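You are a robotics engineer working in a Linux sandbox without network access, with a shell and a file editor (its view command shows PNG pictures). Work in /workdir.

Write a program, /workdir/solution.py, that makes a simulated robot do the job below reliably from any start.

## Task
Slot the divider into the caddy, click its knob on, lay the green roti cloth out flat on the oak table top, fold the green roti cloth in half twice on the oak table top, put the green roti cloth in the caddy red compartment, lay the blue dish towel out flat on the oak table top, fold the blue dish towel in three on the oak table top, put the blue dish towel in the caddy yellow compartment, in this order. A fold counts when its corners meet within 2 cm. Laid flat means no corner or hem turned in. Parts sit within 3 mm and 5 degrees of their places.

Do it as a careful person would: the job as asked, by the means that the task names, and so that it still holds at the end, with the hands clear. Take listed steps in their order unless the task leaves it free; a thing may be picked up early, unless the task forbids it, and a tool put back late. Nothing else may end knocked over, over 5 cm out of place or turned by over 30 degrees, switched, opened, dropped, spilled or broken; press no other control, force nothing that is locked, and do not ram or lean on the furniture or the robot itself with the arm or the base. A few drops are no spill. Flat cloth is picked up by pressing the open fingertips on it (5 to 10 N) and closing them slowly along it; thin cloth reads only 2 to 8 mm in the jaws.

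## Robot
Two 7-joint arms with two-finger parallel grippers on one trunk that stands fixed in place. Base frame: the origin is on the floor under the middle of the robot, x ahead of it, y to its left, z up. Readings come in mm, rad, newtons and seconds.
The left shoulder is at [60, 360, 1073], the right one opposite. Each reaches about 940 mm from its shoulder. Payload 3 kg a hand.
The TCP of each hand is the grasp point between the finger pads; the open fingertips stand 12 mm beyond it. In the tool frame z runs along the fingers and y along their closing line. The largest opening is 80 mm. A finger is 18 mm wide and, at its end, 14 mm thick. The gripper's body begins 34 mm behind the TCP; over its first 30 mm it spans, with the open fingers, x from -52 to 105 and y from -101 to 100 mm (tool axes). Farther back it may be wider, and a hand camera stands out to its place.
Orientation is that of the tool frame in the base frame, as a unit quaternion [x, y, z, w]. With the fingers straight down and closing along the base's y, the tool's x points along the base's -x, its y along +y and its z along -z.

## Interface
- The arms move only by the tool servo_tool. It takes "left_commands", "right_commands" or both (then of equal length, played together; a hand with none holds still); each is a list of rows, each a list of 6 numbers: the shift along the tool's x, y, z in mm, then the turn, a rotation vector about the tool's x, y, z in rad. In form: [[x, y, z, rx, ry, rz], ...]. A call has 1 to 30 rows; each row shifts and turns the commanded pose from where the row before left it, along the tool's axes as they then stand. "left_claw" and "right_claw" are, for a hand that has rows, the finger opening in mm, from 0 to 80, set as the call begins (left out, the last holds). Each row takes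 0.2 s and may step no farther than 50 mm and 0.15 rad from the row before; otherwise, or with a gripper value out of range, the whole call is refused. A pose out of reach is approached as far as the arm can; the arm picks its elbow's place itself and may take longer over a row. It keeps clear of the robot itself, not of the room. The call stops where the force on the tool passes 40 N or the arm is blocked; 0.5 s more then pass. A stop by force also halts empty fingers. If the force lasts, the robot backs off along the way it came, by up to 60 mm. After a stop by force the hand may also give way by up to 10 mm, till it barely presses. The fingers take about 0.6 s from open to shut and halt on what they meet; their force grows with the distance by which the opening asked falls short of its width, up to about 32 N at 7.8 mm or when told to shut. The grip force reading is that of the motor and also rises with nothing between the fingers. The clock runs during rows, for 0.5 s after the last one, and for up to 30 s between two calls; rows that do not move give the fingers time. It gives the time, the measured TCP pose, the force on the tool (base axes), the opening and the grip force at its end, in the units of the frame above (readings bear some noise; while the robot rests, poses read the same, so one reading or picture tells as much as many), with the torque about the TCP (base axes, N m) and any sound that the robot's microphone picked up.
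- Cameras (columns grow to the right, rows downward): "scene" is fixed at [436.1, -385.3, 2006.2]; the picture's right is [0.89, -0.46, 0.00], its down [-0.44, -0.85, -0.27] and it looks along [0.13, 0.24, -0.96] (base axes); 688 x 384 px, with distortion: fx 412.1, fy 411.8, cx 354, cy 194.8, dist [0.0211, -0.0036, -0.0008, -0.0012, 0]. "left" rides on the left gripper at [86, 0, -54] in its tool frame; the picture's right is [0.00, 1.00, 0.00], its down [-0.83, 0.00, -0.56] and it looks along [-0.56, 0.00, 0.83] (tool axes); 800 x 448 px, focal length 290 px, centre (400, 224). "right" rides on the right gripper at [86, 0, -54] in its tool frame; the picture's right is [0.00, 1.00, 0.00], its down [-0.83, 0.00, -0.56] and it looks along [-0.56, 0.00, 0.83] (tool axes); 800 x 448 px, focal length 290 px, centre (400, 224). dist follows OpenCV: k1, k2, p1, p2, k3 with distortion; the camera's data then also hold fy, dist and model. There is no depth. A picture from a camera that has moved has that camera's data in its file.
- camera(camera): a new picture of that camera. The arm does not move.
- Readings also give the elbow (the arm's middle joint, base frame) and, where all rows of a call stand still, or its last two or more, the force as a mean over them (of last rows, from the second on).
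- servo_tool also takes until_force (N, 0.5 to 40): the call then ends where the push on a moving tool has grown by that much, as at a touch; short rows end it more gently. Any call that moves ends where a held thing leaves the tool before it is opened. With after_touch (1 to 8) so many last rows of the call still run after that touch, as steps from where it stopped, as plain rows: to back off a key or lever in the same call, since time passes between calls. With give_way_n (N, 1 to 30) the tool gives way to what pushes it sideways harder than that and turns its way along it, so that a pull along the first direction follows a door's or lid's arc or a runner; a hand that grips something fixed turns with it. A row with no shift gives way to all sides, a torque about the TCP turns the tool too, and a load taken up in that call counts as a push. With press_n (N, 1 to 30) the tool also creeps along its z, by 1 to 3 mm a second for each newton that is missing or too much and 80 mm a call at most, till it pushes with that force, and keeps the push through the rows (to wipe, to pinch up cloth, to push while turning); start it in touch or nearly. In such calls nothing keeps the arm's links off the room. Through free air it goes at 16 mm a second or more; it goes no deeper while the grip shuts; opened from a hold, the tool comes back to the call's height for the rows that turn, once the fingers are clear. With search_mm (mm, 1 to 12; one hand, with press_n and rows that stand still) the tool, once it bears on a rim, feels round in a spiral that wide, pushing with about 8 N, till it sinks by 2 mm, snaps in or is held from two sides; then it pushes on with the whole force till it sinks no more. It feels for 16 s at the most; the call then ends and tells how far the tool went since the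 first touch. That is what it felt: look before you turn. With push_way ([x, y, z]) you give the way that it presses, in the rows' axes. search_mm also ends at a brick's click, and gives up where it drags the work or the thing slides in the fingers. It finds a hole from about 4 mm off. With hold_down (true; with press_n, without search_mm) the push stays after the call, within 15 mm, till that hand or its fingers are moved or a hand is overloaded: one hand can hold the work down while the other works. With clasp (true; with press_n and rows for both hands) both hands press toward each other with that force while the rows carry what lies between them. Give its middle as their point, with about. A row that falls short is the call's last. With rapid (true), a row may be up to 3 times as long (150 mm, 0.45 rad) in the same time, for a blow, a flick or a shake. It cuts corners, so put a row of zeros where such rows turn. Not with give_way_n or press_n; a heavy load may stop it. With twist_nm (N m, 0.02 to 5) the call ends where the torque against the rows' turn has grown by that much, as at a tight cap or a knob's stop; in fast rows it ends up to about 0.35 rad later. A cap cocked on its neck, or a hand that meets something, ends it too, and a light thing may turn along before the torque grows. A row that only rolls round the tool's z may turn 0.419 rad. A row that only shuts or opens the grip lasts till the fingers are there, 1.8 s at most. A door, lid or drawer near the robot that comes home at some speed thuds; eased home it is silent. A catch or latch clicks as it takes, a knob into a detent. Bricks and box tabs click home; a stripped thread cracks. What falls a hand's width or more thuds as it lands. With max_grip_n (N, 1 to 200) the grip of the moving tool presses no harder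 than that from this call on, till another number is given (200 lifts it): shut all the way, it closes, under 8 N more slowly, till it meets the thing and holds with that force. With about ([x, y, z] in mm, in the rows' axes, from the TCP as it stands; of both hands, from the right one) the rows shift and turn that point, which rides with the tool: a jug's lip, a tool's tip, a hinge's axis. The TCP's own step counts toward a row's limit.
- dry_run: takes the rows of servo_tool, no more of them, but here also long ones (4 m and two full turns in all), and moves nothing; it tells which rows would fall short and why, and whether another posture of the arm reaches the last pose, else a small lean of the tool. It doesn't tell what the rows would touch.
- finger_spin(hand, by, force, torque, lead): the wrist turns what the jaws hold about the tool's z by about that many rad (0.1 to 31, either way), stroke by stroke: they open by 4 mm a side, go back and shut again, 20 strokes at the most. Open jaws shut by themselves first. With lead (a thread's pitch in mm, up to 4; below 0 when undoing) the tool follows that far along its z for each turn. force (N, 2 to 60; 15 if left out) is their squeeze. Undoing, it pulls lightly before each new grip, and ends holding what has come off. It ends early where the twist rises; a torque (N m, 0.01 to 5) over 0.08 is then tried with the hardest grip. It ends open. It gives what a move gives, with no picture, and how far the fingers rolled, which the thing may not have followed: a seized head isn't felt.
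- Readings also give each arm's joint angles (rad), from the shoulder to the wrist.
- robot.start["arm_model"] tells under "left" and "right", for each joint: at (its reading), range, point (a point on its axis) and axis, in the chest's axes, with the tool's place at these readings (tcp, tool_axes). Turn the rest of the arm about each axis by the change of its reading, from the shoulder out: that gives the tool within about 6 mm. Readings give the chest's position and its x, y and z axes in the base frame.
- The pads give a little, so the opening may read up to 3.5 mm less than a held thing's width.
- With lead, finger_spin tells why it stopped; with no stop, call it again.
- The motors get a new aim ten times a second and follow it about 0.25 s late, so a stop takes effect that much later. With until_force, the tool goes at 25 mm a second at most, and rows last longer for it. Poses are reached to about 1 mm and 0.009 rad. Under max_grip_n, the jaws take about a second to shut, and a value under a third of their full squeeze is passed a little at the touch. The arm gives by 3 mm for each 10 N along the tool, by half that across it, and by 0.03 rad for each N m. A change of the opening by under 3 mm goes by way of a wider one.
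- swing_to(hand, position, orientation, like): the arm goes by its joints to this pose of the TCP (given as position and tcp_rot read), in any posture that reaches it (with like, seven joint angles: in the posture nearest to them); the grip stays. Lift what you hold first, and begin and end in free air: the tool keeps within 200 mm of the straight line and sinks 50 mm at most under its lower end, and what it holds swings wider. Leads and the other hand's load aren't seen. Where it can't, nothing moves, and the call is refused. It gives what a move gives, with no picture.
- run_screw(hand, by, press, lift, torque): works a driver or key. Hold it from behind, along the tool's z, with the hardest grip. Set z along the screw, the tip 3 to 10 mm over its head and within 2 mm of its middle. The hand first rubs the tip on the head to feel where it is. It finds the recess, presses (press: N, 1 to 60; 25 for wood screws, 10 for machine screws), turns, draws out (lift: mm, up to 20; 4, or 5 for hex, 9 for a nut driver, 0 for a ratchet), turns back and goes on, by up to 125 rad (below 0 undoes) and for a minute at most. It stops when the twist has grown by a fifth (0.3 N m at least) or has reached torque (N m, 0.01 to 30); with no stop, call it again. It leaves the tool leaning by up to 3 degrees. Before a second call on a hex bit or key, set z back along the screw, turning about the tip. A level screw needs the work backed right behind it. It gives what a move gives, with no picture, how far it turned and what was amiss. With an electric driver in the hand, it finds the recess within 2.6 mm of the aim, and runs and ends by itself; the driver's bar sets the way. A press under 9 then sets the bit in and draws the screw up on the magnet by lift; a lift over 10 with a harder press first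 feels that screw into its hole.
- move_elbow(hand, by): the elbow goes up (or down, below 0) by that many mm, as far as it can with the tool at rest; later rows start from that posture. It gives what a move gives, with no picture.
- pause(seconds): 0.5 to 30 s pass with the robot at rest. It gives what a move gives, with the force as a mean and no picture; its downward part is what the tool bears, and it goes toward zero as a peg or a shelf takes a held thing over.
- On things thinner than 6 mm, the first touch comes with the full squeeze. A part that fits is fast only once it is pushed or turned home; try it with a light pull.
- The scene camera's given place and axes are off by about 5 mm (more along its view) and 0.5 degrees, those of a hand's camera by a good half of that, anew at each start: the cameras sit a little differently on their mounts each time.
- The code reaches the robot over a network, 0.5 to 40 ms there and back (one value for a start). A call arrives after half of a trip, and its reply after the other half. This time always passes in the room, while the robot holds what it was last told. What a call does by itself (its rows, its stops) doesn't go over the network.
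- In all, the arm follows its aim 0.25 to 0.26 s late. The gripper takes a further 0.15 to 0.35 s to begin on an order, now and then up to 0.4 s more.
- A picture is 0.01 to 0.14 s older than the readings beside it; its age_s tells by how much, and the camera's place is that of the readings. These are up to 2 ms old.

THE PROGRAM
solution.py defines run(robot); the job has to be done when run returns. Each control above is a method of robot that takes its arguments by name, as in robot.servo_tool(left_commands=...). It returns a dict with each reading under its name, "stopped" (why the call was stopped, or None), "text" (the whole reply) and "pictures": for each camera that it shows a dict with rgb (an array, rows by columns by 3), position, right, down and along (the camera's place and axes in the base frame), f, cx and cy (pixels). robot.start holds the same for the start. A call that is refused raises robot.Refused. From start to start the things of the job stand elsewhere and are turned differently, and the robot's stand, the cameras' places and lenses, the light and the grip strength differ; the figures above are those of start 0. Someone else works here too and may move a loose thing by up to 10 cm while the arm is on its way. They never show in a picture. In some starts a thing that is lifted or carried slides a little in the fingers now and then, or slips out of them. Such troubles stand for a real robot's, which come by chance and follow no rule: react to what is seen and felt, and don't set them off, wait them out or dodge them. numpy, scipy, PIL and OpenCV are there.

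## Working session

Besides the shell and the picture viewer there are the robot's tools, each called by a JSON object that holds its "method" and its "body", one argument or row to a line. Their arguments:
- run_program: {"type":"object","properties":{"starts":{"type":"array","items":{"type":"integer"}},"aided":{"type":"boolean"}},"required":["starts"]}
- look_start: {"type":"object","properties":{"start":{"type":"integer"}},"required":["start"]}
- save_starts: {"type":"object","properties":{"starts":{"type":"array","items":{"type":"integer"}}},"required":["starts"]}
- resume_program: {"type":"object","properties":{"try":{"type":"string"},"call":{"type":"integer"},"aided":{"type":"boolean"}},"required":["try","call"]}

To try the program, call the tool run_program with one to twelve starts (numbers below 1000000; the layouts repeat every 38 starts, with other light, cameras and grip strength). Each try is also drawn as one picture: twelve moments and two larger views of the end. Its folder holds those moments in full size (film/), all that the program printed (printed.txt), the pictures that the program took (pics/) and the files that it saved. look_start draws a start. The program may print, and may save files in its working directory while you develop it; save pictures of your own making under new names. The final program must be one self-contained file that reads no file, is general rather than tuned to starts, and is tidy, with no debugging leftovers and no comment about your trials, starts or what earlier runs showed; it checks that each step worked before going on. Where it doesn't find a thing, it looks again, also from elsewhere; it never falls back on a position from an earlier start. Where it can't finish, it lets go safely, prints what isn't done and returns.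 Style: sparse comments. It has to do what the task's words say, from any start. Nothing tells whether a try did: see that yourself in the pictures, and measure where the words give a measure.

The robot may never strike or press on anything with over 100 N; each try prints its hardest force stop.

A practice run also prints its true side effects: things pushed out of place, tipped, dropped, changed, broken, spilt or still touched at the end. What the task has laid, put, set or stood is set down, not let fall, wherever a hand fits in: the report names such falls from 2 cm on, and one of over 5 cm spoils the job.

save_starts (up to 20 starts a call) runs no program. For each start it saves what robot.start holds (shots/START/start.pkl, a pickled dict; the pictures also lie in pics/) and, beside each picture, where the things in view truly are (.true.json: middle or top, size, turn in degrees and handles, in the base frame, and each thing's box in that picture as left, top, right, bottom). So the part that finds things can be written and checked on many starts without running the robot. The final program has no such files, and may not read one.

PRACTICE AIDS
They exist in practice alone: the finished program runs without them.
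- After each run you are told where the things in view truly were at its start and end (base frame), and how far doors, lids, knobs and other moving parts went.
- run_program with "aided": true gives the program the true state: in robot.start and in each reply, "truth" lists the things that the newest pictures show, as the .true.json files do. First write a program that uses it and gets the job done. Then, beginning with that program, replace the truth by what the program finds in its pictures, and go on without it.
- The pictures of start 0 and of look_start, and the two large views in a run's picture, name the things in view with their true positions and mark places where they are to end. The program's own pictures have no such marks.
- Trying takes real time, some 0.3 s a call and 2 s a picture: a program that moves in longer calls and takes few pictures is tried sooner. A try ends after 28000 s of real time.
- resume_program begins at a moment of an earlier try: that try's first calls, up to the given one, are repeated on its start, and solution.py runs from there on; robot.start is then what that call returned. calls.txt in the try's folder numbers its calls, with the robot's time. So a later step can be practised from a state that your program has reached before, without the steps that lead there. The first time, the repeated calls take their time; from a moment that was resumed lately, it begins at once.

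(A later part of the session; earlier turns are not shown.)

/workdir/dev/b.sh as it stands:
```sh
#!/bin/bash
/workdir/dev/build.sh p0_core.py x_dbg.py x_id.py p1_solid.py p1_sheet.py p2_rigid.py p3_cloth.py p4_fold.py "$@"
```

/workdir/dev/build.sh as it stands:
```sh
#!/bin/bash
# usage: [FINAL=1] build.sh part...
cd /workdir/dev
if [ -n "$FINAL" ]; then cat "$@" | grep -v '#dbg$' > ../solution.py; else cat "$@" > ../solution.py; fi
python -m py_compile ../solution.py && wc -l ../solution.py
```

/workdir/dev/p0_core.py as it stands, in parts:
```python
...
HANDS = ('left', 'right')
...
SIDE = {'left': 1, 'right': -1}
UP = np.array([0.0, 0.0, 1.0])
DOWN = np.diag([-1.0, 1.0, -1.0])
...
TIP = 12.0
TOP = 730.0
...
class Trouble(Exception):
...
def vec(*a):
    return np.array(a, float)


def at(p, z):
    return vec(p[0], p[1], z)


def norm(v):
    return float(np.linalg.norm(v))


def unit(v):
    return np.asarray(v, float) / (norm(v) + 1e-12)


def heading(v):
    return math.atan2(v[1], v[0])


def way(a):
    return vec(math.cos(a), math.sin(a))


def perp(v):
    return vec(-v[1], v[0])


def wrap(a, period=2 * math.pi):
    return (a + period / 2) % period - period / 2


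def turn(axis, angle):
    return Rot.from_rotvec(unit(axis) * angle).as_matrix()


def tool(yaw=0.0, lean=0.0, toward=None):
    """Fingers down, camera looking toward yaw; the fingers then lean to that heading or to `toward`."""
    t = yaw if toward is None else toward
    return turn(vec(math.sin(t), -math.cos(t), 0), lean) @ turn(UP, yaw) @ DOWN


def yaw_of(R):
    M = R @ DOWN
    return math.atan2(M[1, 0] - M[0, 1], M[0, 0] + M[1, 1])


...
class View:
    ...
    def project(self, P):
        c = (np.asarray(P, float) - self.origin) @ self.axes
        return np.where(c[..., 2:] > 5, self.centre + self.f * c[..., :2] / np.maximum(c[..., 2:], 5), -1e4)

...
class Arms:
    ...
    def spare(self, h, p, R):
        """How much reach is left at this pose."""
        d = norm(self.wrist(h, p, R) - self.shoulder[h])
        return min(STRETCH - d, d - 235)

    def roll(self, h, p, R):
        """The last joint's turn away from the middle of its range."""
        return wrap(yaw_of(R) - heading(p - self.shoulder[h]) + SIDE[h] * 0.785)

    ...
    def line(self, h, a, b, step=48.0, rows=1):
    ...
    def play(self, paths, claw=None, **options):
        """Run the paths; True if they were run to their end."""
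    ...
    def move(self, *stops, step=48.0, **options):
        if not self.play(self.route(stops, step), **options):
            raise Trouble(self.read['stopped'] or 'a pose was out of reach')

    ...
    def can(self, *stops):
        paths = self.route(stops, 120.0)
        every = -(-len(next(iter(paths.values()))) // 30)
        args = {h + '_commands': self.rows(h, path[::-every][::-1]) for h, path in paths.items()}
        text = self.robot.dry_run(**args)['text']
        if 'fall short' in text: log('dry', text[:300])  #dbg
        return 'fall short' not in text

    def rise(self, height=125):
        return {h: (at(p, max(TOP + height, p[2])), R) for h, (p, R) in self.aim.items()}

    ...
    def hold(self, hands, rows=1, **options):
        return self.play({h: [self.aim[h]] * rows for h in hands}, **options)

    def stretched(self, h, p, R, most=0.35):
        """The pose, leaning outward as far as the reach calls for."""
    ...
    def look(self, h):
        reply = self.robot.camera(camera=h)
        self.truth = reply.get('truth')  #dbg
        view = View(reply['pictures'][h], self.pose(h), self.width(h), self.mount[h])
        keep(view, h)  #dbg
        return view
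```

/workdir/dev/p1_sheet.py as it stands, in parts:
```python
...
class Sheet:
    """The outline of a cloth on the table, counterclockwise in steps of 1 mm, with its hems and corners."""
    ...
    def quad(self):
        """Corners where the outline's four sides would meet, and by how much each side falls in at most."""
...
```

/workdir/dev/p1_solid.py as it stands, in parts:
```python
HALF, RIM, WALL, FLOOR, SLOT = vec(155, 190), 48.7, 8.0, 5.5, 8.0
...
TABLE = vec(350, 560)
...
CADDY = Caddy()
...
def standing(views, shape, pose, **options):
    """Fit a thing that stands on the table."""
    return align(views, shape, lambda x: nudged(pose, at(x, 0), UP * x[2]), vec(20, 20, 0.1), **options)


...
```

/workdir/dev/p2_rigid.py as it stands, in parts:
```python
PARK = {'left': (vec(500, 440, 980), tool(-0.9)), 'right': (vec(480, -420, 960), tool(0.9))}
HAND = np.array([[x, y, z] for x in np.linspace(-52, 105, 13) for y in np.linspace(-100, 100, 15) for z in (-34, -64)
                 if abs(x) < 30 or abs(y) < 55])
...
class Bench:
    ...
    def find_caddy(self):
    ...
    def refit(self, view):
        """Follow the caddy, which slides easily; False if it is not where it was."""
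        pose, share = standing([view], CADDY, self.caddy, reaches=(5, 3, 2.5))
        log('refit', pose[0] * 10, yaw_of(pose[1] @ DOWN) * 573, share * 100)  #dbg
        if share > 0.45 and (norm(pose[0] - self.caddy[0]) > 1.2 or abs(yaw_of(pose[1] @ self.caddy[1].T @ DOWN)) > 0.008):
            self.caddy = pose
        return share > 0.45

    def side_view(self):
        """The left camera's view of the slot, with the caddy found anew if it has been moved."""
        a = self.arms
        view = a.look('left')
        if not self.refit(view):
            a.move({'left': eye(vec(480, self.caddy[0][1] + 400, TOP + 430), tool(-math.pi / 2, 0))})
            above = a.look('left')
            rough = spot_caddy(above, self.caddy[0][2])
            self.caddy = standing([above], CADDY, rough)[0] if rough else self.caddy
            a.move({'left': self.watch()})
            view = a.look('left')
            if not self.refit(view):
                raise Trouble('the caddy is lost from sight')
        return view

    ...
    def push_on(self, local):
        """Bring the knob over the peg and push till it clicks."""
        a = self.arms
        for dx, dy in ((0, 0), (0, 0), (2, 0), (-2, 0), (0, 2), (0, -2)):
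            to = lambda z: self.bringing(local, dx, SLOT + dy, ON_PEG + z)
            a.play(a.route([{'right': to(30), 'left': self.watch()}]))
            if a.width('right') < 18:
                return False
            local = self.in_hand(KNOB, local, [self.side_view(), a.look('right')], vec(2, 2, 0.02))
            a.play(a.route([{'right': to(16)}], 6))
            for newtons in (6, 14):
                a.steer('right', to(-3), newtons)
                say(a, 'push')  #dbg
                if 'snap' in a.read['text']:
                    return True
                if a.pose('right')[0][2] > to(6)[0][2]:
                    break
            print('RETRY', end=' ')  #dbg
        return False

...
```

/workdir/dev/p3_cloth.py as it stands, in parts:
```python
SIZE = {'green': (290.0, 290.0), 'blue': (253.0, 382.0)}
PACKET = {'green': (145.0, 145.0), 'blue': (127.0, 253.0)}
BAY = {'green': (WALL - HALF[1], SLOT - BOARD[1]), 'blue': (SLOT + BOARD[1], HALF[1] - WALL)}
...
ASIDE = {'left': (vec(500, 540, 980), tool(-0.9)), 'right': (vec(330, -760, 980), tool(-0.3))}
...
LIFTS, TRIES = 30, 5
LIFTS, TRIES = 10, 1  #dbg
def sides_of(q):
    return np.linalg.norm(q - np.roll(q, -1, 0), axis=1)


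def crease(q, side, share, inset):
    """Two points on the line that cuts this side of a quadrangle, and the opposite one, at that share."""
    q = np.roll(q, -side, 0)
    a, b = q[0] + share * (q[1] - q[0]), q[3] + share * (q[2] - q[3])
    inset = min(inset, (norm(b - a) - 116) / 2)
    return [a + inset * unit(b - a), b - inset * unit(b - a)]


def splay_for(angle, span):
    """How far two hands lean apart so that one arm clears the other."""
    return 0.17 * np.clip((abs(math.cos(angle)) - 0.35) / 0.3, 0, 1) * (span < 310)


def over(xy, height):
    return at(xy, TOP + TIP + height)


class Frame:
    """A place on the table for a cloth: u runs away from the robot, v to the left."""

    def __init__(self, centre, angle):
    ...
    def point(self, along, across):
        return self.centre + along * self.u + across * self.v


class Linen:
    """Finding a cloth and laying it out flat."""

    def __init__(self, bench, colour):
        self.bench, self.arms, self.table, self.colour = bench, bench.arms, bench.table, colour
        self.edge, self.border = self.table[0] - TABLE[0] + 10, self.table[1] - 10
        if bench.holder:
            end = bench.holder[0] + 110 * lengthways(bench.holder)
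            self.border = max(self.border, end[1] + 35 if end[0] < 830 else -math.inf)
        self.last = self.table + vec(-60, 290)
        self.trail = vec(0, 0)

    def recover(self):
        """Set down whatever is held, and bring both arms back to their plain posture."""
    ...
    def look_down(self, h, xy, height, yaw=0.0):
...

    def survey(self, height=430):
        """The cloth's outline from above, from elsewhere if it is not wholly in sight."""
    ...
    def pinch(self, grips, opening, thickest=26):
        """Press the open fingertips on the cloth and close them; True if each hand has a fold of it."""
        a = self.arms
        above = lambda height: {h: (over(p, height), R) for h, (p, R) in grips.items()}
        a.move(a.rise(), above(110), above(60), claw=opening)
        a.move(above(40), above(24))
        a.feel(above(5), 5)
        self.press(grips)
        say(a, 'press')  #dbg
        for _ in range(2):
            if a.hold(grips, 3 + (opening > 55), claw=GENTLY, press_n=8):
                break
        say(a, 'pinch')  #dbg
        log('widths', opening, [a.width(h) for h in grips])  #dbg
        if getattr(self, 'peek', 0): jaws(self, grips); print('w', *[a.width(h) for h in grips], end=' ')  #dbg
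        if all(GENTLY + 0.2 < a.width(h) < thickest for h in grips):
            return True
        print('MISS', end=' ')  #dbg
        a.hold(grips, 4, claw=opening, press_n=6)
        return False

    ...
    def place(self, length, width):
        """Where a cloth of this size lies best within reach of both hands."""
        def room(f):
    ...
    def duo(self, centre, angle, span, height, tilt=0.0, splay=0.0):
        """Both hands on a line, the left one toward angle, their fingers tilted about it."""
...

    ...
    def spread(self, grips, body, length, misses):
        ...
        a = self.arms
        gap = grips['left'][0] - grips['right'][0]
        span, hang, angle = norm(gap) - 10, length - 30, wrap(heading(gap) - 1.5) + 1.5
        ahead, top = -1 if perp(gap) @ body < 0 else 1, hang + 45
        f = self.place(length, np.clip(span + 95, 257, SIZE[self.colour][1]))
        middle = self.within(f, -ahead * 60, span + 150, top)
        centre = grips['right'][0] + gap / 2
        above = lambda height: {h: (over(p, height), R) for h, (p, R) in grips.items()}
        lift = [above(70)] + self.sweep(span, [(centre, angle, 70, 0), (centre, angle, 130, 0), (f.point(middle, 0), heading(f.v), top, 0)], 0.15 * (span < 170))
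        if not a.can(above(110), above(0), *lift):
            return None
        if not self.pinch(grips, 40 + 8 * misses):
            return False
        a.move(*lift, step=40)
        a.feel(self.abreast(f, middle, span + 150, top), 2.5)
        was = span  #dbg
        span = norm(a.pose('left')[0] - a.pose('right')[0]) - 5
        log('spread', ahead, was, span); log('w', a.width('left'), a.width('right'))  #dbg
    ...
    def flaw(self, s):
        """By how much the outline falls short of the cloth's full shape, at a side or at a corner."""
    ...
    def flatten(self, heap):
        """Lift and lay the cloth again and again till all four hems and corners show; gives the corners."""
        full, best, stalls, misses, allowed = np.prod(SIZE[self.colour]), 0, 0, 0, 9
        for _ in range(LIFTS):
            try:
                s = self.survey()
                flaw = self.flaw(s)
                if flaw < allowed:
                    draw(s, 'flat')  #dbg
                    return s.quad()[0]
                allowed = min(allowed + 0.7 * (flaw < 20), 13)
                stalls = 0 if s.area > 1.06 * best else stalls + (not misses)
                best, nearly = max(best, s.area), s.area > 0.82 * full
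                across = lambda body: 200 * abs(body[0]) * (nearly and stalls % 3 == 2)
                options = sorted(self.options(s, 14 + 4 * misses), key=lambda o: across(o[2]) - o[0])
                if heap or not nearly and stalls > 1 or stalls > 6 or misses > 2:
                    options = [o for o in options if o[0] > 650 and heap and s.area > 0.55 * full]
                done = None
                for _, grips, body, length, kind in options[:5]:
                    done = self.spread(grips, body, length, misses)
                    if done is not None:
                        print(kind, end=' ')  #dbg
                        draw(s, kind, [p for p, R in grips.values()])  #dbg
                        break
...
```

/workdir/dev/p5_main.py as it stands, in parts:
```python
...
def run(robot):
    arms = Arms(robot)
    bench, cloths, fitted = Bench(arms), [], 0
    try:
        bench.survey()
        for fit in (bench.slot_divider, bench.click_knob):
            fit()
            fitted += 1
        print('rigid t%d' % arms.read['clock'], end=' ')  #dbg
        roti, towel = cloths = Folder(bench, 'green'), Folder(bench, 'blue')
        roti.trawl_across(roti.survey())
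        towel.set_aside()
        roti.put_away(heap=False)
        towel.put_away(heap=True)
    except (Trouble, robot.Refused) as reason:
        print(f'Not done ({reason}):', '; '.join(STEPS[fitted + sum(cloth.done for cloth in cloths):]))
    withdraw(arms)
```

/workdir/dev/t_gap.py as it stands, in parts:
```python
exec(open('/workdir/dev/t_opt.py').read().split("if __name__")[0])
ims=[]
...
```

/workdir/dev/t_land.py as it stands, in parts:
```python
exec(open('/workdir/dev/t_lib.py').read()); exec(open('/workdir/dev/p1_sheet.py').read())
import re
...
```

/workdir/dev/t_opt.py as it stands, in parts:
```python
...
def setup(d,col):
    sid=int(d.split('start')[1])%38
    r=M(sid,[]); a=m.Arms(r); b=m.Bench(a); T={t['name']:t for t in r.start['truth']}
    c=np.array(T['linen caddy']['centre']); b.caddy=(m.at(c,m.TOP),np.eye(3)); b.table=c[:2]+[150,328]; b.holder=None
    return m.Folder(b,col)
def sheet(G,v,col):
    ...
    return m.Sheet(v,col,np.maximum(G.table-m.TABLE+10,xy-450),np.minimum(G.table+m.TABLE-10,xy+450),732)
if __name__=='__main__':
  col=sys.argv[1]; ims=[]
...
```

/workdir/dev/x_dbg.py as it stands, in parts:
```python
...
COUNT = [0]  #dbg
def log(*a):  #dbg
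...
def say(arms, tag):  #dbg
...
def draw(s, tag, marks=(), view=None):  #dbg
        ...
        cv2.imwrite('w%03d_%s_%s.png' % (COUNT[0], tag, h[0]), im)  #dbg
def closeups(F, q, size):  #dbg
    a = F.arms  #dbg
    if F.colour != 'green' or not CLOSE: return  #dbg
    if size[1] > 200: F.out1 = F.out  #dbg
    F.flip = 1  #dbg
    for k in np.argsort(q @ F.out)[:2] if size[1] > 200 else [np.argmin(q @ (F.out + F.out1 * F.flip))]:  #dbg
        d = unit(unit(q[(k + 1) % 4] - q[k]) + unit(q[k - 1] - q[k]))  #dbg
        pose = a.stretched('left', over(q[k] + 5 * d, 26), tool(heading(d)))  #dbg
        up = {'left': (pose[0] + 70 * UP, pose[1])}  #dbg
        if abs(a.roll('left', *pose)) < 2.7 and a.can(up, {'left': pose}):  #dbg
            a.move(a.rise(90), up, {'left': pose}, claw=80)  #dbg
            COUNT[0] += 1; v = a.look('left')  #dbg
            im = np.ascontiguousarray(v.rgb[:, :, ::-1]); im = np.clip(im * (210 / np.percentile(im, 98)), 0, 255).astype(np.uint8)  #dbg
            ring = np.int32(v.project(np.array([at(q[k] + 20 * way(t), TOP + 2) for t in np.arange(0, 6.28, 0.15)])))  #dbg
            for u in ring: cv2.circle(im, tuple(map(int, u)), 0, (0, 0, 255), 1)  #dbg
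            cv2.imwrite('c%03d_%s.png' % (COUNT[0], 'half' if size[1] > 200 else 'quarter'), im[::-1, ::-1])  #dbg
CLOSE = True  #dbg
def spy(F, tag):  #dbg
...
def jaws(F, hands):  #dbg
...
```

```bash
cd /workdir && cat > dev/p4_fold.py <<'E'


class Folder(Linen):
    """What the folding and stowing of both cloths have in common."""
    done = slack = 0

    def roomy(self, poses):
        return all(self.bench.room(p + HAND @ R.T, hollow=True) > 3 for p, R in poses)

    def choose(self, plans):
        """Of plans, each two points to pinch and a route from there, the first in reach: its grips, stops and sweep."""
        for ends, route in plans:
            for left, right in sorted((ends, ends[::-1]), key=lambda e: abs(wrap(heading(e[0] - e[1]) - 1.4))):
                centre, angle, span = (left + right) / 2, wrap(heading(left - right) - 1.5) + 1.5, norm(left - right)
                stops = -0.45 < angle < 3.4 and route(centre, angle)
                for first, splay in ((0, 0), (0, 0.12), (0, 0.22), (0.06, 0.12), (0.11, 0.22)) if stops else ():
                    grips = {h: self.grip(h, p, angle + math.pi * (h == 'left'), max(first, splay_for(angle, span))) for h, p in zip(HANDS, (left, right))}
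                    sweep = partial(self.sweep, span, splay=splay)
                    poses = sweep([(centre, angle, 0, 0)] + stops)
                    if (all(grips.values()) and self.roomy(pose for both in poses for pose in both.values())
                            and self.arms.can(above(grips, 110), above(grips, 0), *poses)):
                        log('lift', centre, angle * 57.3, span, first * 100, splay * 100, stops[-1][3])  #dbg
                        return grips, [(centre, angle, 0, 0)] + stops, sweep
                    log('no', all(grips.values()), self.roomy(pose for both in poses for pose in both.values()))  #dbg
        raise Trouble('it is out of reach')

    def lift(self, q, plans, openings, thickest=26):
        """Pinch with both hands, with one opening after another till the fold lies cleanly in the jaws."""
        for opening in openings:
            grips, stops, sweep = self.choose(plans(q, opening))
            self.peek = 1  #dbg
            if self.pinch(grips, opening, thickest):
                self.peek = 0  #dbg
                return stops, sweep
            self.peek = 0  #dbg
            s = self.survey(370)  #dbg
            draw(s, 'again'); print('[', *np.int32(sides_of(s.quad()[0])), ']', end=' ')  #dbg
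            q = self.survey(370).quad()[0]
        raise Trouble('the pinch would not take')

    def tidy(self, s, size, under, over):
        """The corners of a folded cloth, whose outline tells by how much its plies miss each other."""
        q, dents = s.quad()
        print('[', *np.int32(sides_of(q)), 'd%d' % dents.max(), ']', end=' ')  #dbg
        draw(s, 'fold')  #dbg
        excess = np.sort(sides_of(q)) - np.repeat(size, 2)
        if max(dents.max() - 13, -excess.min() - under, excess.max() - over) > self.slack:
            if TRIES == 1: print('BAD', end=' '); return q  #dbg
            raise Trouble('its corners do not meet')
        return q

    def bay(self, x=0.0, y=0.0):
        return self.bench.inside(x, np.mean(BAY[self.colour]) + y, 0)[:2]

    def look_into_bay(self):
        """A view of the compartment from above, and whether the caddy was found in it."""
        view = self.look_down('right', self.bay(0, -25), 300, 1.57)
        return view, self.bench.refit(view)

    def put_in(self, q):
        if not self.look_into_bay()[1]:
            self.bench.find_caddy()
            self.look_into_bay()
        self.stow(q)
        self.last = self.bay()
        self.arms.move(self.arms.rise(150))
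        self.arms.move({'left': PARK['left']})
        view, _ = self.look_into_bay()
        across = np.repeat(BAY[self.colour] + vec(2, -2), 2)
        fence = np.array([self.bench.inside(x * (HALF[0] - WALL - 2), y, 0)[:2] for x, y in zip((-1, 1, 1, -1), across)])
        s = Sheet(view, self.colour, np.maximum(self.bay() - 300, self.table - TABLE + 10), self.bay() + 300, TOP + FLOOR + 4, fence)
        if not s.area:
            raise Trouble('it is not in its compartment')
        q = self.tidy(s, PACKET[self.colour], 20, 19)
        closeups(self, q, 'in')  #dbg

    def put_away(self, heap):
        """Lay flat, fold and stow; whatever goes wrong on the way, start over."""
        for attempt in range(TRIES):
            self.done, self.slack = 0, attempt
            flat = self.flatten(heap or attempt > 0)
            try:
                self.done = 1
                packet = self.fold(flat)
                self.done = 2
                self.put_in(packet)
                self.done = 3
                print('t%d' % self.arms.read['clock'])  #dbg
                return
            except Trouble as e:
                print('REDO', e, 't%d' % self.arms.read['clock'])  #dbg
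                self.recover()
                if TRIES == 1: return  #dbg
                if attempt == TRIES - 1:
                    raise


class Roti(Folder):
    colour = 'green'

    def fold(self, q):
        return self.quarter(self.halve(q))

    def free_corner(self, h, hem, out, side):
        """The corner of the half that has been laid down, and by how much its edges are out of true."""
        fence = np.array([hem + x * out + y * side for x, y in ((-90, 0), (100, 0), (100, 230), (-90, 230))])
        s = Sheet(self.arms.look(h), self.colour, hem - 260, hem + 260, TOP + 2, fence)
        if not s.area:
            return hem + 145 * side, math.inf
        draw(s, 'free' + h[0], [hem + 145 * side])  #dbg
        q, dents = s.quad()
        k = np.argmax(q @ (side - out))
        skew = unit(q[k - 1] - q[k]) @ unit(q[(k + 1) % 4] - q[k])
        return q[k], max(dents.max(), 55 * abs(skew)) + 20 * (not s.whole)

    def halve(self, q):
        """Hang the cloth up by a hem, lay its lower half down, turn back and lay the held corners on the free ones."""
        a, size, bearing, inset, opening = self.arms, SIZE[self.colour][0], 0.2, 14, 40
        out, tab = perp(way(bearing)), inset + opening / 2
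        hang, fold = size - tab, size / 2 - tab
        hem = vec(max(575, self.edge + 165), np.clip(self.border + 90, 50, 100))

        def back(hem, angle):
            arc = (-0.04, 1.05, 0), (0.29, 0.88, 0), (0.61, 0.58, 0.1), (0.83, 0.36, 0.25), (1, 0.22, 0.5)
            return [(hem + (size / 2 - 2 - x * fold) * perp(way(angle)), angle, z * fold, -tilt) for x, z, tilt in arc]

        def route(drag, centre, angle):
            inward = unit(q.mean(0) - centre)
            if perp(way(angle)) @ inward < 0:
                return None
            up = [(centre + x * inward, angle, z, 0) for x, z in ((20, 70), (110, hang + 45))]
            down = (-53 - drag, 45), (-53 - drag, 14), (72 - drag, -14), (72, -30), (177, -119)
            return up + [(hem + x * out, bearing, hang + z, 0) for x, z in down] + back(hem, bearing)
        plans = lambda q, _: [(crease(q, k - 1, 1 - inset / size, 22), partial(route, drag)) for drag in (100, 60, 20) for k in (1, 0, 3, 2)]
        stops, sweep = self.lift(q, plans, [opening] * 3)
        a.move(*sweep(stops[:4]), step=32)
        a.hold(HANDS, 4)
        a.move(*sweep(stops[3:8]), step=32)
        (left, flaw), (right, other) = (self.free_corner(h, hem, out, SIDE[h] * way(bearing)) for h in HANDS)
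        print('(%.0f %.0f L%d o%d,%d s%d)' % (flaw, other, norm(left - right), *(np.array([left, right]) - hem) @ out, ((left + right) / 2 - hem) @ way(bearing)), end=' ')  #dbg
        straight = max(flaw - 13, other - 13, abs(norm(left - right) - size) - 11) < self.slack
        straight = straight or TRIES == 1  #dbg
        rest = back((left + right) / 2, heading(left - right)) if straight else [(hem + 235 * out, bearing, 25, 0.5)]
        a.play(a.route(sweep(stops[7:8] + rest), 24))
        say(a, 'laid')  #dbg
        a.hold(HANDS, 2, claw=56)
        self.last = hem + out * size / 4
        if not straight:
            raise Trouble('its lower half would not lie straight')
        q = self.tidy(self.survey(370), (144, 290), 14, 17)
        closeups(self, q, 'half', [out])  #dbg
        return q

    def quarter(self, q):
        """Lift the halved cloth by its middle line and lay it down dragging."""
        a, end = self.arms, vec(max(480, self.edge + 75), self.border + 70)

        def plans(q, opening):
            hang = (SIZE[self.colour][0] - opening) / 2
            down = (205, hang + 45), (205, hang + 14), (90, hang - 12), (15, 30), (0, 14)
            route = lambda centre, angle: [(centre, angle, hang + 45, 0)] + [(end + (x, 0), math.pi / 2, z, 0) for x, z in down]
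            return [(crease(q, int(sides_of(q)[1] > sides_of(q)[0]), 0.5, 15), route)]
        stops, sweep = self.lift(q, plans, (62, 50, 70, 56), 5.2)
        a.move(*sweep(stops[:3]), step=26)
        a.hold(HANDS, 3)
        spy(self, 'hang')  #dbg
        a.move(*sweep(stops[2:]), step=26)
        a.hold(HANDS, 3, claw=66)
        self.last = end + (40, 0)
        q = self.tidy(self.survey(280), PACKET[self.colour], 12, 19)
        closeups(self, q, 'quarter', [vec(-1, 0), perp(way(0.2))])  #dbg
        return q

    def stowing(self, q, sense, facing, back, tilt):
        """The grip at the packet's last crease, the poses that bring it over its compartment and those that lay it in."""
        a, side, inset, hang = self.arms, np.argmin((q + np.roll(q, -1, 0))[:, 0]), 20, 95
        ahead, inward = sense * self.bench.caddy[1][:2, 0], perp(unit(q[(side + 1) % 4] - q[side]))
        p = (q[side] + q[(side + 1) % 4]) / 2 + inset * inward
        yaw = heading(sense * ahead) + facing * math.pi / 2
        lifted = lambda t, height: a.stretched('right', over(p + t * hang * inward, height), tool(yaw + heading(-inward) - heading(ahead)))
        inside = lambda x, height, lean: a.stretched('right', over(self.bay(sense * x), height), tool(yaw, lean, heading(ahead)))
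        down = (-back, hang + 70, -0.3), (-back, hang + 20, -0.3), (3, hang - 8, -0.2), (63, 46, tilt / 2), (83, 30, tilt)
        return lifted(0, 0), [lifted(0.3, 57), lifted(0.6, hang + 130), inside(-back, hang + 130, -0.3)], [inside(*stop) for stop in down]

    def stow(self, q):
        """Pinch all plies with the right hand and lay the packet into its compartment, dragging."""
        a = self.arms
        a.move(a.rise(), {'left': ASIDE['left'], 'right': PARK['right']})
        for back, tilt, sense, facing in itertools.product((120, 95, 60), (0.4, 0.2), (1, -1), (1, -1)):
            grip, carry, down = self.stowing(q, sense, facing, back, tilt)
            poses = [(grip[0] + 110 * UP, grip[1]), grip] + carry + down
            if (all(abs(a.roll('right', p, R)) < 2.7 and a.spare('right', p, R) > 0 for p, R in poses)
                    and self.roomy([grip] + [pose for pair in zip(down, down[1:]) for pose in a.line('right', *pair, 25)])
                    and a.can(*[{'right': pose} for pose in poses])):
                break
        else:
            raise Trouble('its compartment is out of reach')
        log('stow', back, tilt, sense, facing)  #dbg
        self.peek = 1  #dbg
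        if not self.pinch({'right': (grip[0][:2], grip[1])}, 60):
            raise Trouble('the pinch missed')
        self.peek = 0  #dbg
        a.move(*[{'right': pose} for pose in carry], step=28)
        a.hold(['right'], 3)
        a.move(*[{'right': pose} for pose in down], step=22)
        a.hold(['right'], 3, claw=56)


class Towel(Folder):
    colour = 'blue'

    def fold(self, q):
        """The crease one third along is carried over to the far hem, which leaves three plies."""
        def plans(q, _):
            hem = (q[1] + q[2]) / 2

            def arc(c, angle):
                ahead, r = unit(hem - c), norm(hem - c) / 2 - 23
                return [(c + ahead * r * (1 - math.cos(t)), angle, (r + 12) * math.sin(t) ** 0.9, 0)
                        for t in np.linspace(0, math.pi, 11)[1:-1]] + [(c + ahead * 2 * r, angle, 14, 0)]
            return [(crease(q, 0, 1 / 3, 18), arc)]
        stops, sweep = self.lift(q, plans, (50, 44, 56, 50), 3.8)
        self.arms.move(*sweep(stops), step=26)
        self.arms.hold(HANDS, 3, claw=66)
        self.last = (q[1] + q[2] + q.mean(0)) / 3 - (25, 0)
        q = self.tidy(self.survey(360), PACKET[self.colour], 16, 18)
        closeups(self, q, 'thirds')  #dbg
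        return q

    def stow(self, q):
        """Pinch all plies at the near side, turn, and draw the packet in over the caddy's rim."""
        a, turned = self.arms, heading(self.bench.caddy[1][:, 0]) + math.pi

        def route(tilts, centre, angle):
            inward = unit(q.mean(0) - centre)
            down = (210, 185), (140, 115), (60, 88), (12, 66), (-12, 44), (-26, 31)
            up = [(centre + x * inward, angle, z, 0) for x, z in ((30, 55), (45, 185))]
            return perp(way(angle)) @ inward < 0 and up + [(self.bay(0, y), turned, z, tilts) for y, z in down]
        plans = lambda q, _: [(crease(q, 0, 20 / sides_of(q)[0], 22), partial(route, vec(*tilts))) for tilts in ((0.35, 0.35), (0.35, 0.15), (0.45, 0))]
        stops, sweep = self.lift(q, plans, (60, 66, 60))
        a.move(*sweep(stops[:4]), step=28)
        a.hold(HANDS, 2)
        spy(self, 'hang')  #dbg
        a.move(*sweep(stops[3:]), step=22)
        spy(self, 'down')  #dbg
        a.hold(HANDS, 3, claw=56)
E
python - <<'E'
p='/workdir/dev/p3_cloth.py'; s=open(p).read()
s=s.replace('''    return at(xy, TOP + TIP + height)
''','''    return at(xy, TOP + TIP + height)


def above(grips, height):
    return {h: (over(p, height), R) for h, (p, R) in grips.items()}
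''')
s=s.replace('''        above = lambda height: {h: (over(p, height), R) for h, (p, R) in grips.items()}
''','')
s=s.replace("above(110), above(60)","above(grips, 110), above(grips, 60)").replace("above(40), above(24)","above(grips, 40), above(grips, 24)").replace("above(5), 5","above(grips, 5), 5").replace("[above(70)]","[above(grips, 70)]").replace("above(110), above(0)","above(grips, 110), above(grips, 0)")
s=s.replace('''    def __init__(self, bench, colour):
        self.bench, self.arms, self.table, self.colour = bench, bench.arms, bench.table, colour
''','''    colour = None

    def __init__(self, bench):
        self.bench, self.arms, self.table = bench, bench.arms, bench.table
''').replace('''flat."""

    colour = None''','''flat."""
    colour = None''')
old=s[s.index("                flaw = self.flaw(s)\n"):s.index("                if heap or not nearly")]
new='''                flaw, q = self.flaw(s), s.quad()[0]
                crosswise = sides_of(q)[1] > sides_of(q)[0] + 60
                if flaw < allowed and not crosswise:
                    draw(s, 'flat')  #dbg
                    return q
                stalls = 0 if s.area > 1.06 * best else stalls + (not misses)
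                best, nearly, allowed = max(best, s.area), s.area > 0.82 * full, min(allowed + 0.7 * (flaw < 20), 13)
                turning = 600 * (crosswise and flaw < 20) or 200 * (nearly and (crosswise or stalls % 3 == 2))
                options = sorted(self.options(s, 14 + 4 * misses), key=lambda o: turning * abs(o[2][0]) - o[0])
'''
s=s.replace(old,new)
open(p,'w').write(s)
p='/workdir/dev/p5_main.py'; s=open(p).read()
s=s.replace("Folder(bench, 'green'), Folder(bench, 'blue')","Roti(bench), Towel(bench)")
open(p,'w').write(s)
p='/workdir/dev/p2_rigid.py'; s=open(p).read()
old=s[s.index("        pose, share = standing([view], CADDY, self.caddy, reaches=(5, 3, 2.5))"):s.index("    def side_view")]
new='''        for reaches, needed in (((5, 3, 2.5), 0.45), ((20, 12, 7, 4, 2.5), 0.55)):
            pose, share = standing([view], CADDY, self.caddy, reaches=reaches)
            log('refit', pose[0] * 10, yaw_of(pose[1] @ DOWN) * 573, share * 100)  #dbg
            if share > needed:
                if norm(pose[0] - self.caddy[0]) > 1.2 or abs(yaw_of(pose[1] @ self.caddy[1].T @ DOWN)) > 0.008:
                    self.caddy = pose
                return True
        return False

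'''
s=s.replace(old,new)
s=s.replace("((0, 0), (0, 0), (2, 0), (-2, 0), (0, 2), (0, -2))","((0, 0), (0, 0), (0, -2), (0, 2), (2, 0), (-2, 0), (0, -4), (0, 4), (4, 0), (-4, 0))")
open(p,'w').write(s)
p='/workdir/dev/x_dbg.py'; s=open(p).read()
old=s[s.index("def closeups(F"):s.index("CLOSE = True")]
new='''def closeups(F, q, tag, outs=None):  #dbg
    a = F.arms  #dbg
    if not CLOSE or tag in ('in', 'half'): return  #dbg
    ks = [np.argmin(q @ sum(outs))] if tag == 'quarter' else [0, 3] if 0 else []  #dbg
    for k in ks:  #dbg
        d = unit(unit(q[(k + 1) % 4] - q[k]) + unit(q[k - 1] - q[k]))  #dbg
        pose = a.stretched('left', over(q[k] + 5 * d, 26), tool(heading(d)))  #dbg
        up = {'left': (pose[0] + 70 * UP, pose[1])}  #dbg
        if abs(a.roll('left', *pose)) < 2.7 and a.can(up, {'left': pose}):  #dbg
            a.move(a.rise(90), up, {'left': pose}, claw=80)  #dbg
            COUNT[0] += 1; v = a.look('left')  #dbg
            im = np.ascontiguousarray(v.rgb[:, :, ::-1]); im = np.clip(im * (210 / np.percentile(im, 98)), 0, 255).astype(np.uint8)  #dbg
            ring = np.int32(v.project(np.array([at(q[k] + 20 * way(t), TOP + 2) for t in np.arange(0, 6.28, 0.15)])))  #dbg
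            for u in ring: cv2.circle(im, tuple(map(int, u)), 0, (0, 0, 255), 1)  #dbg
            cv2.imwrite('c%03d_%s.png' % (COUNT[0], tag), im[::-1, ::-1])  #dbg
'''
s=s.replace(old,new); open(p,'w').write(s)
E
dev/b.sh p5_main.py; grep -n "refit" runs/039_start114/log.txt | tail -4; grep -n "^look" runs/039_start114/log.txt | tail -8 | tr '\n' ' '; grep -n "def box" -A4 dev/p1_sheet.py
```

```text
1624 ../solution.py
194:refit [5308.5, -3787.9, 7295.7] -1.1 86.7
202:refit [5308.7, -3786.5, 7295.7] -1.5 86.7
298:refit [5308.2, -3778.6, 7295.7] -0.9 85.0
313:refit [5315.5, -3767.1, 7295.7] -8.9 38.2
306:look 78 right 309:look 79 right 311:look 80 right 312:look 81 right 314:look 82 right 316:look 83 right 318:look 84 right 320:look 85 right 85:    def box(self):
86-        """The four corners of the least rectangle round the outline, counterclockwise from the near right one."""
87-        b = cv2.boxPoints(cv2.minAreaRect((self.rim - self.lo).astype(np.float32))) + self.lo
88-        return np.array(sorted(b, key=lambda p: heading(p - b.mean(0))))
89-
```

```bash
cd /workdir && grep -rhl "_moment" runs/*/printed.txt runs/*/log.txt dev/*.py 2>/dev/null | head; grep -rh "_moment" runs/00[1-4]*/*.txt | head -3 | cut -c1-300
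python - <<'E'
p='/workdir/dev/p1_sheet.py'; s=open(p).read()
s=s.replace('''        return np.array(sorted(b, key=lambda p: heading(p - b.mean(0))))
''','''        b = np.array(sorted(b, key=lambda p: heading(p - b.mean(0))))
        return np.roll(b, -np.argmax([unit(d) @ way(-0.2) for d in np.roll(b, -1, 0) - b]), 0)
''');open(p,'w').write(s)
p='/workdir/dev/p4_fold.py'; s=open(p).read()
s=s.replace('''            s = self.survey(370)  #dbg
            draw(s, 'again'); print('[', *np.int32(sides_of(s.quad()[0])), ']', end=' ')  #dbg
            q = self.survey(370).quad()[0]
''','''            s = self.survey(370)
            q = s.quad()[0]
            draw(s, 'again'); print('[', *np.int32(sides_of(q)), ']', end=' ')  #dbg
''').replace("hem + 235 * out","hem + 262 * out").replace(" / 3 - (25, 0)"," / 3")
open(p,'w').write(s)
E
dev/b.sh p5_main.py
cat > dev/t_mock3.py <<'E'
exec(open('/workdir/dev/t_opt.py').read().split("if __name__")[0].replace("return m.Folder(b,col)","return (m.Roti if col=='green' else m.Towel)(b)"))
# refit test
d='/workdir/runs/039_start114'; G=setup(d,'blue'); b=G.bench; b.caddy=(m.vec(530.8,-377.9,729.6),m.turn(m.UP,-0.0016))
print(b.refit(view(d,81)), b.caddy[0], open('log.txt').read())
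class FS:
    area=1
    def __init__(s,q): s.q=q
    def quad(s): return s.q,np.zeros(4)
for sid in (0,29,26,3,4,5,8,12):
  for col in ('green','blue'):
    G=setup('start%d'%sid,col); a=G.arms; m.CLOSE=False; m.draw=lambda *x:None
    G.pinch=lambda grips,o,t=0: (a.move(a.rise(),m.above(grips,3),claw=1), True)[-1]
    W,L=m.SIZE[col]; f=G.place(L,max(W,257))
    box=lambda c,u,l,w: np.array([c+x*l/2*u+y*w/2*m.perp(u) for x,y in((-1,-1),(1,-1),(1,1),(-1,1))])
    q=box(f.centre,f.u,L,W)
    seq=[lambda:box(G.last,m.way(0.2),290,145),lambda:box(G.last,m.way(0),145,145)] if col=='green' else [lambda:box(f.point(127,0),f.u,127,253)]
    G.survey=lambda h=0: FS(seq.pop(0)())
    G.free_corner=lambda h,hem,out,side:(hem+145*side,0)
    try:
        q=G.fold(q); G.stow(q); print(sid,col,G.table.round(),'ok',[round(a.spare(h,*a.aim[h])) for h in m.HANDS])
    except m.Trouble as e: print(sid,col,G.table.round(),e)
E
sed -i 's/return m.Folder(b,col)/return (m.Roti if col=="green" else m.Towel)(b)/' dev/t_opt.py; python dev/t_mock3.py; grep "^no\|^lift" /tmp/mock/log.txt | uniq -c | cut -c1-100
```

```text
runs/004_start0/printed.txt
runs/005_start0/printed.txt
runs/009_start36/printed.txt
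runs/020_start31/printed.txt
runs/021_start31/printed.txt
dev/p3_cloth.py
dev/x3.py
left_moment: [0.03, 0.0, -0.02]
right_moment: [0.03, -0.03, 0.02]
chest axes: [[1.0, 0.0, 0.0001], [0.0, 1.0, 0.0001], [-0.0001, -0.0001, 1.0]] ['stopped', 'text', 'clock', 'left_position', 'left_tcp_rot', 'left_ft_force', 'left_moment', 'left_width', 'left_grip_force', 'left_joint angles', 'left_elbow', 'right_position', 'right_tcp_rot', 'right_ft_force', 'right_
1625 ../solution.py
True [ 537.51852393 -376.80032224  729.6       ] refit [5314.9, -3767.2, 7296.0] -8.9 38.2
refit [5375.2, -3768.0, 7296.0] -9.2 85.6

(0 0 L290 o0,0 s0) [ 290 144 290 145 d0 ] [ 145 145 145 145 d0 ] 0 green [680. -50.] ok [169, 171]
[ 126 253 126 252 d0 ] 0 blue [680. -50.] it is out of reach
(0 0 L290 o0,0 s0) [ 290 144 290 144 d0 ] [ 145 145 145 145 d0 ] 29 green [780.   0.] ok [169, 213]
[ 126 252 126 252 d0 ] 29 blue [780.   0.] it is out of reach
(0 0 L290 o0,0 s0) [ 290 144 290 145 d0 ] [ 145 145 145 145 d0 ] 26 green [580. -50.] ok [169, 76]
[ 126 253 126 253 d0 ] 26 blue [580. -50.] it is out of reach
(0 0 L290 o0,0 s0) [ 290 144 290 145 d0 ] [ 145 145 145 145 d0 ] 3 green [730. -50.] ok [169, 218]
[ 126 252 126 252 d0 ] 3 blue [730. -50.] it is out of reach
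(0 0 L290 o0,0 s0) [ 290 144 290 144 d0 ] [ 145 145 145 145 d0 ] 4 green [630.   0.] ok [169, 114]
[ 127 252 127 252 d0 ] 4 blue [630.   0.] it is out of reach
(0 0 L290 o0,0 s0) [ 290 144 290 144 d0 ] [ 145 145 145 145 d0 ] 5 green [630.   0.] ok [169, 113]
[ 127 252 127 252 d0 ] 5 blue [630.   0.] it is out of reach
(0 0 L290 o0,0 s0) [ 290 144 290 145 d0 ] [ 145 145 145 145 d0 ] 8 green [680. -50.] ok [169, 171]
[ 126 253 126 252 d0 ] 8 blue [680. -50.] it is out of reach
      1 lift [720.3, 85.7] 84.3 246.0 0 0 -0.5
      1 lift [560.6, 121.1] 101.5 116.0 0 0 0
      1 lift [538.3, 127.5] 75.7 217.0 0 0 0
     15 no True False
      1 lift [740.8, 135.5] 87.1 246.0 0 0 -0.5
      1 lift [590.6, 151.1] 101.5 116.0 0 0 0
      1 lift [579.2, 188.0] 72.8 217.0 0 0 0
     15 no True False
      1 lift [720.3, 85.7] 84.3 246.0 0 0 -0.5
      1 lift [560.6, 121.1] 101.5 116.0 0 0 0
      1 lift [524.1, 174.9] 61.4 217.0 0 0 0
     15 no True False
      1 lift [720.3, 85.7] 84.3 246.0 0 0 -0.5
      1 lift [560.6, 121.1] 101.5 116.0 0 0 0
      1 lift [547.0, 105.1] 81.4 217.0 0 0 0
     15 no True False
      1 lift [720.3, 135.7] 84.3 246.0 0 0 -0.5
      1 lift [560.6, 151.1] 101.5 116.0 0 0 0
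      1 lift [532.7, 216.5] 64.2 217.0 0 0 0
     15 no True False
      1 lift [720.3, 135.7] 84.3 246.0 0 0 -0.5
      1 lift [560.6, 151.1] 101.5 116.0 0 0 0
      1 lift [532.7, 216.5] 64.2 217.0 0 0 0
     15 no True False
      1 lift [720.3, 85.7] 84.3 246.0 0 0 -0.5
      1 lift [560.6, 121.1] 101.5 116.0 0 0 0
      1 lift [538.3, 127.5] 75.7 217.0 0 0 0
     15 no True FalseTraceback (most recent call last):
  File "/workdir/dev/t_mock3.py", line 11, in <module>
    G=setup('start%d'%sid,col); a=G.arms; m.CLOSE=False; m.draw=lambda *x:None
  File "<string>", line 13, in setup
KeyError: 'linen caddy'
```

```bash
cd /workdir && cat > /tmp/t.py <<'E'
exec(open('/workdir/dev/t_opt.py').read().split("if __name__")[0])
for sid in (0,29,26):
  G=setup('start%d'%sid,'blue'); a=G.arms
  for tilts in ((0.35, 0.35), (0.35, 0.15), (0.45, 0)):
    out=[]
    for y,z in ((140, 115), (60, 88), (12, 66), (-12, 44), (-26, 31)):
        P=G.duo(G.bay(0,y),np.pi,209,z,m.vec(*tilts))
        for h,(p,R) in P.items():
            pts=p+m.HAND@R.T; r=[G.bench.room(x[None],True) for x in pts]; k=np.argmin(r)
            if r[k]<6: out.append((h[0],y,round(r[k]),m.HAND[k].round().tolist(),round(a.spare(h,p,R))))
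    print(sid,tilts,out)
E
python /tmp/t.py; grep -h "duo" runs/018*/log.txt | head; ls start0/pics
```

```text
0 (0.35, 0.35) [('l', -12, 0, [26.0, 100.0, -34.0], 105), ('r', -12, 0, [26.0, -100.0, -34.0], 164), ('l', -26, 0, [-26.0, 100.0, -34.0], 91), ('r', -26, 0, [-26.0, -100.0, -34.0], 165)]
0 (0.35, 0.15) [('l', -12, 0, [26.0, 100.0, -34.0], 105), ('l', -26, 0, [-26.0, 100.0, -34.0], 91)]
0 (0.45, 0) [('l', -12, -6, [26.0, 100.0, -34.0], 115), ('l', -26, 0, [40.0, 43.0, -34.0], 100)]
29 (0.35, 0.35) [('l', -12, 0, [26.0, 100.0, -34.0], 91), ('r', -12, 0, [26.0, -100.0, -34.0], 55), ('l', -26, 0, [-26.0, 100.0, -34.0], 78), ('r', -26, 0, [-26.0, -100.0, -34.0], 57)]
29 (0.35, 0.15) [('l', -12, 0, [26.0, 100.0, -34.0], 91), ('l', -26, 0, [-26.0, 100.0, -34.0], 78)]
29 (0.45, 0) [('l', -12, -6, [26.0, 100.0, -34.0], 100), ('l', -26, 0, [40.0, 43.0, -34.0], 86)]
26 (0.35, 0.35) [('l', -12, 0, [26.0, 100.0, -34.0], 148), ('r', -12, 0, [26.0, -100.0, -34.0], 213), ('l', -26, 0, [-26.0, 100.0, -34.0], 132), ('r', -26, 0, [-26.0, -100.0, -34.0], 212)]
26 (0.35, 0.15) [('l', -12, 0, [26.0, 100.0, -34.0], 148), ('l', -26, 0, [-26.0, 100.0, -34.0], 132)]
26 (0.45, 0) [('l', -12, -6, [26.0, 100.0, -34.0], 158), ('l', -26, 0, [40.0, 43.0, -34.0], 142)]
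duo [35.0, 35.0]
duo [35.0, 35.0]
000_left.json
000_left.png
000_right.json
000_right.png
000_scene.json
000_scene.png
```

```bash
cd /workdir && sed -i 's/(12, 66), (-12, 44), (-26, 31)/(12, 66), (-31, 48), (-38, 31)/; s/((0.35, 0.35), (0.35, 0.15), (0.45, 0))/((0.35, 0.35), (0.35, 0.15), (0.35, 0))/' dev/p4_fold.py && sed -i 's/(0,29,26,3,4,5,8,12)/(0,29,26,3,4,5,8,1,2,6,7)/' dev/t_mock3.py && dev/b.sh p5_main.py && python dev/t_mock3.py 2>&1 | grep blue;  grep "^no" /tmp/mock/log.txt | uniq -c | cut -c1-100
```

```text
1625 ../solution.py
[ 126 253 126 252 d0 ] 0 blue [680. -50.] ok [80, 167]
[ 126 252 126 252 d0 ] 29 blue [780.   0.] ok [68, 60]
[ 126 253 126 253 d0 ] 26 blue [580. -50.] ok [121, 210]
[ 126 252 126 252 d0 ] 3 blue [730. -50.] ok [56, 119]
[ 127 252 127 252 d0 ] 4 blue [630.   0.] ok [146, 203]
[ 127 252 127 252 d0 ] 5 blue [630.   0.] ok [146, 204]
[ 126 253 126 252 d0 ] 8 blue [680. -50.] ok [80, 167]
[ 126 253 126 252 d0 ] 1 blue [680. -50.] ok [80, 167]
[ 126 253 126 252 d0 ] 2 blue [680. -50.] ok [80, 167]
[ 126 253 126 252 d0 ] 6 blue [680. -50.] ok [80, 167]
[ 126 253 126 253 d0 ] 7 blue [630.  50.] ok [189, 188]
```

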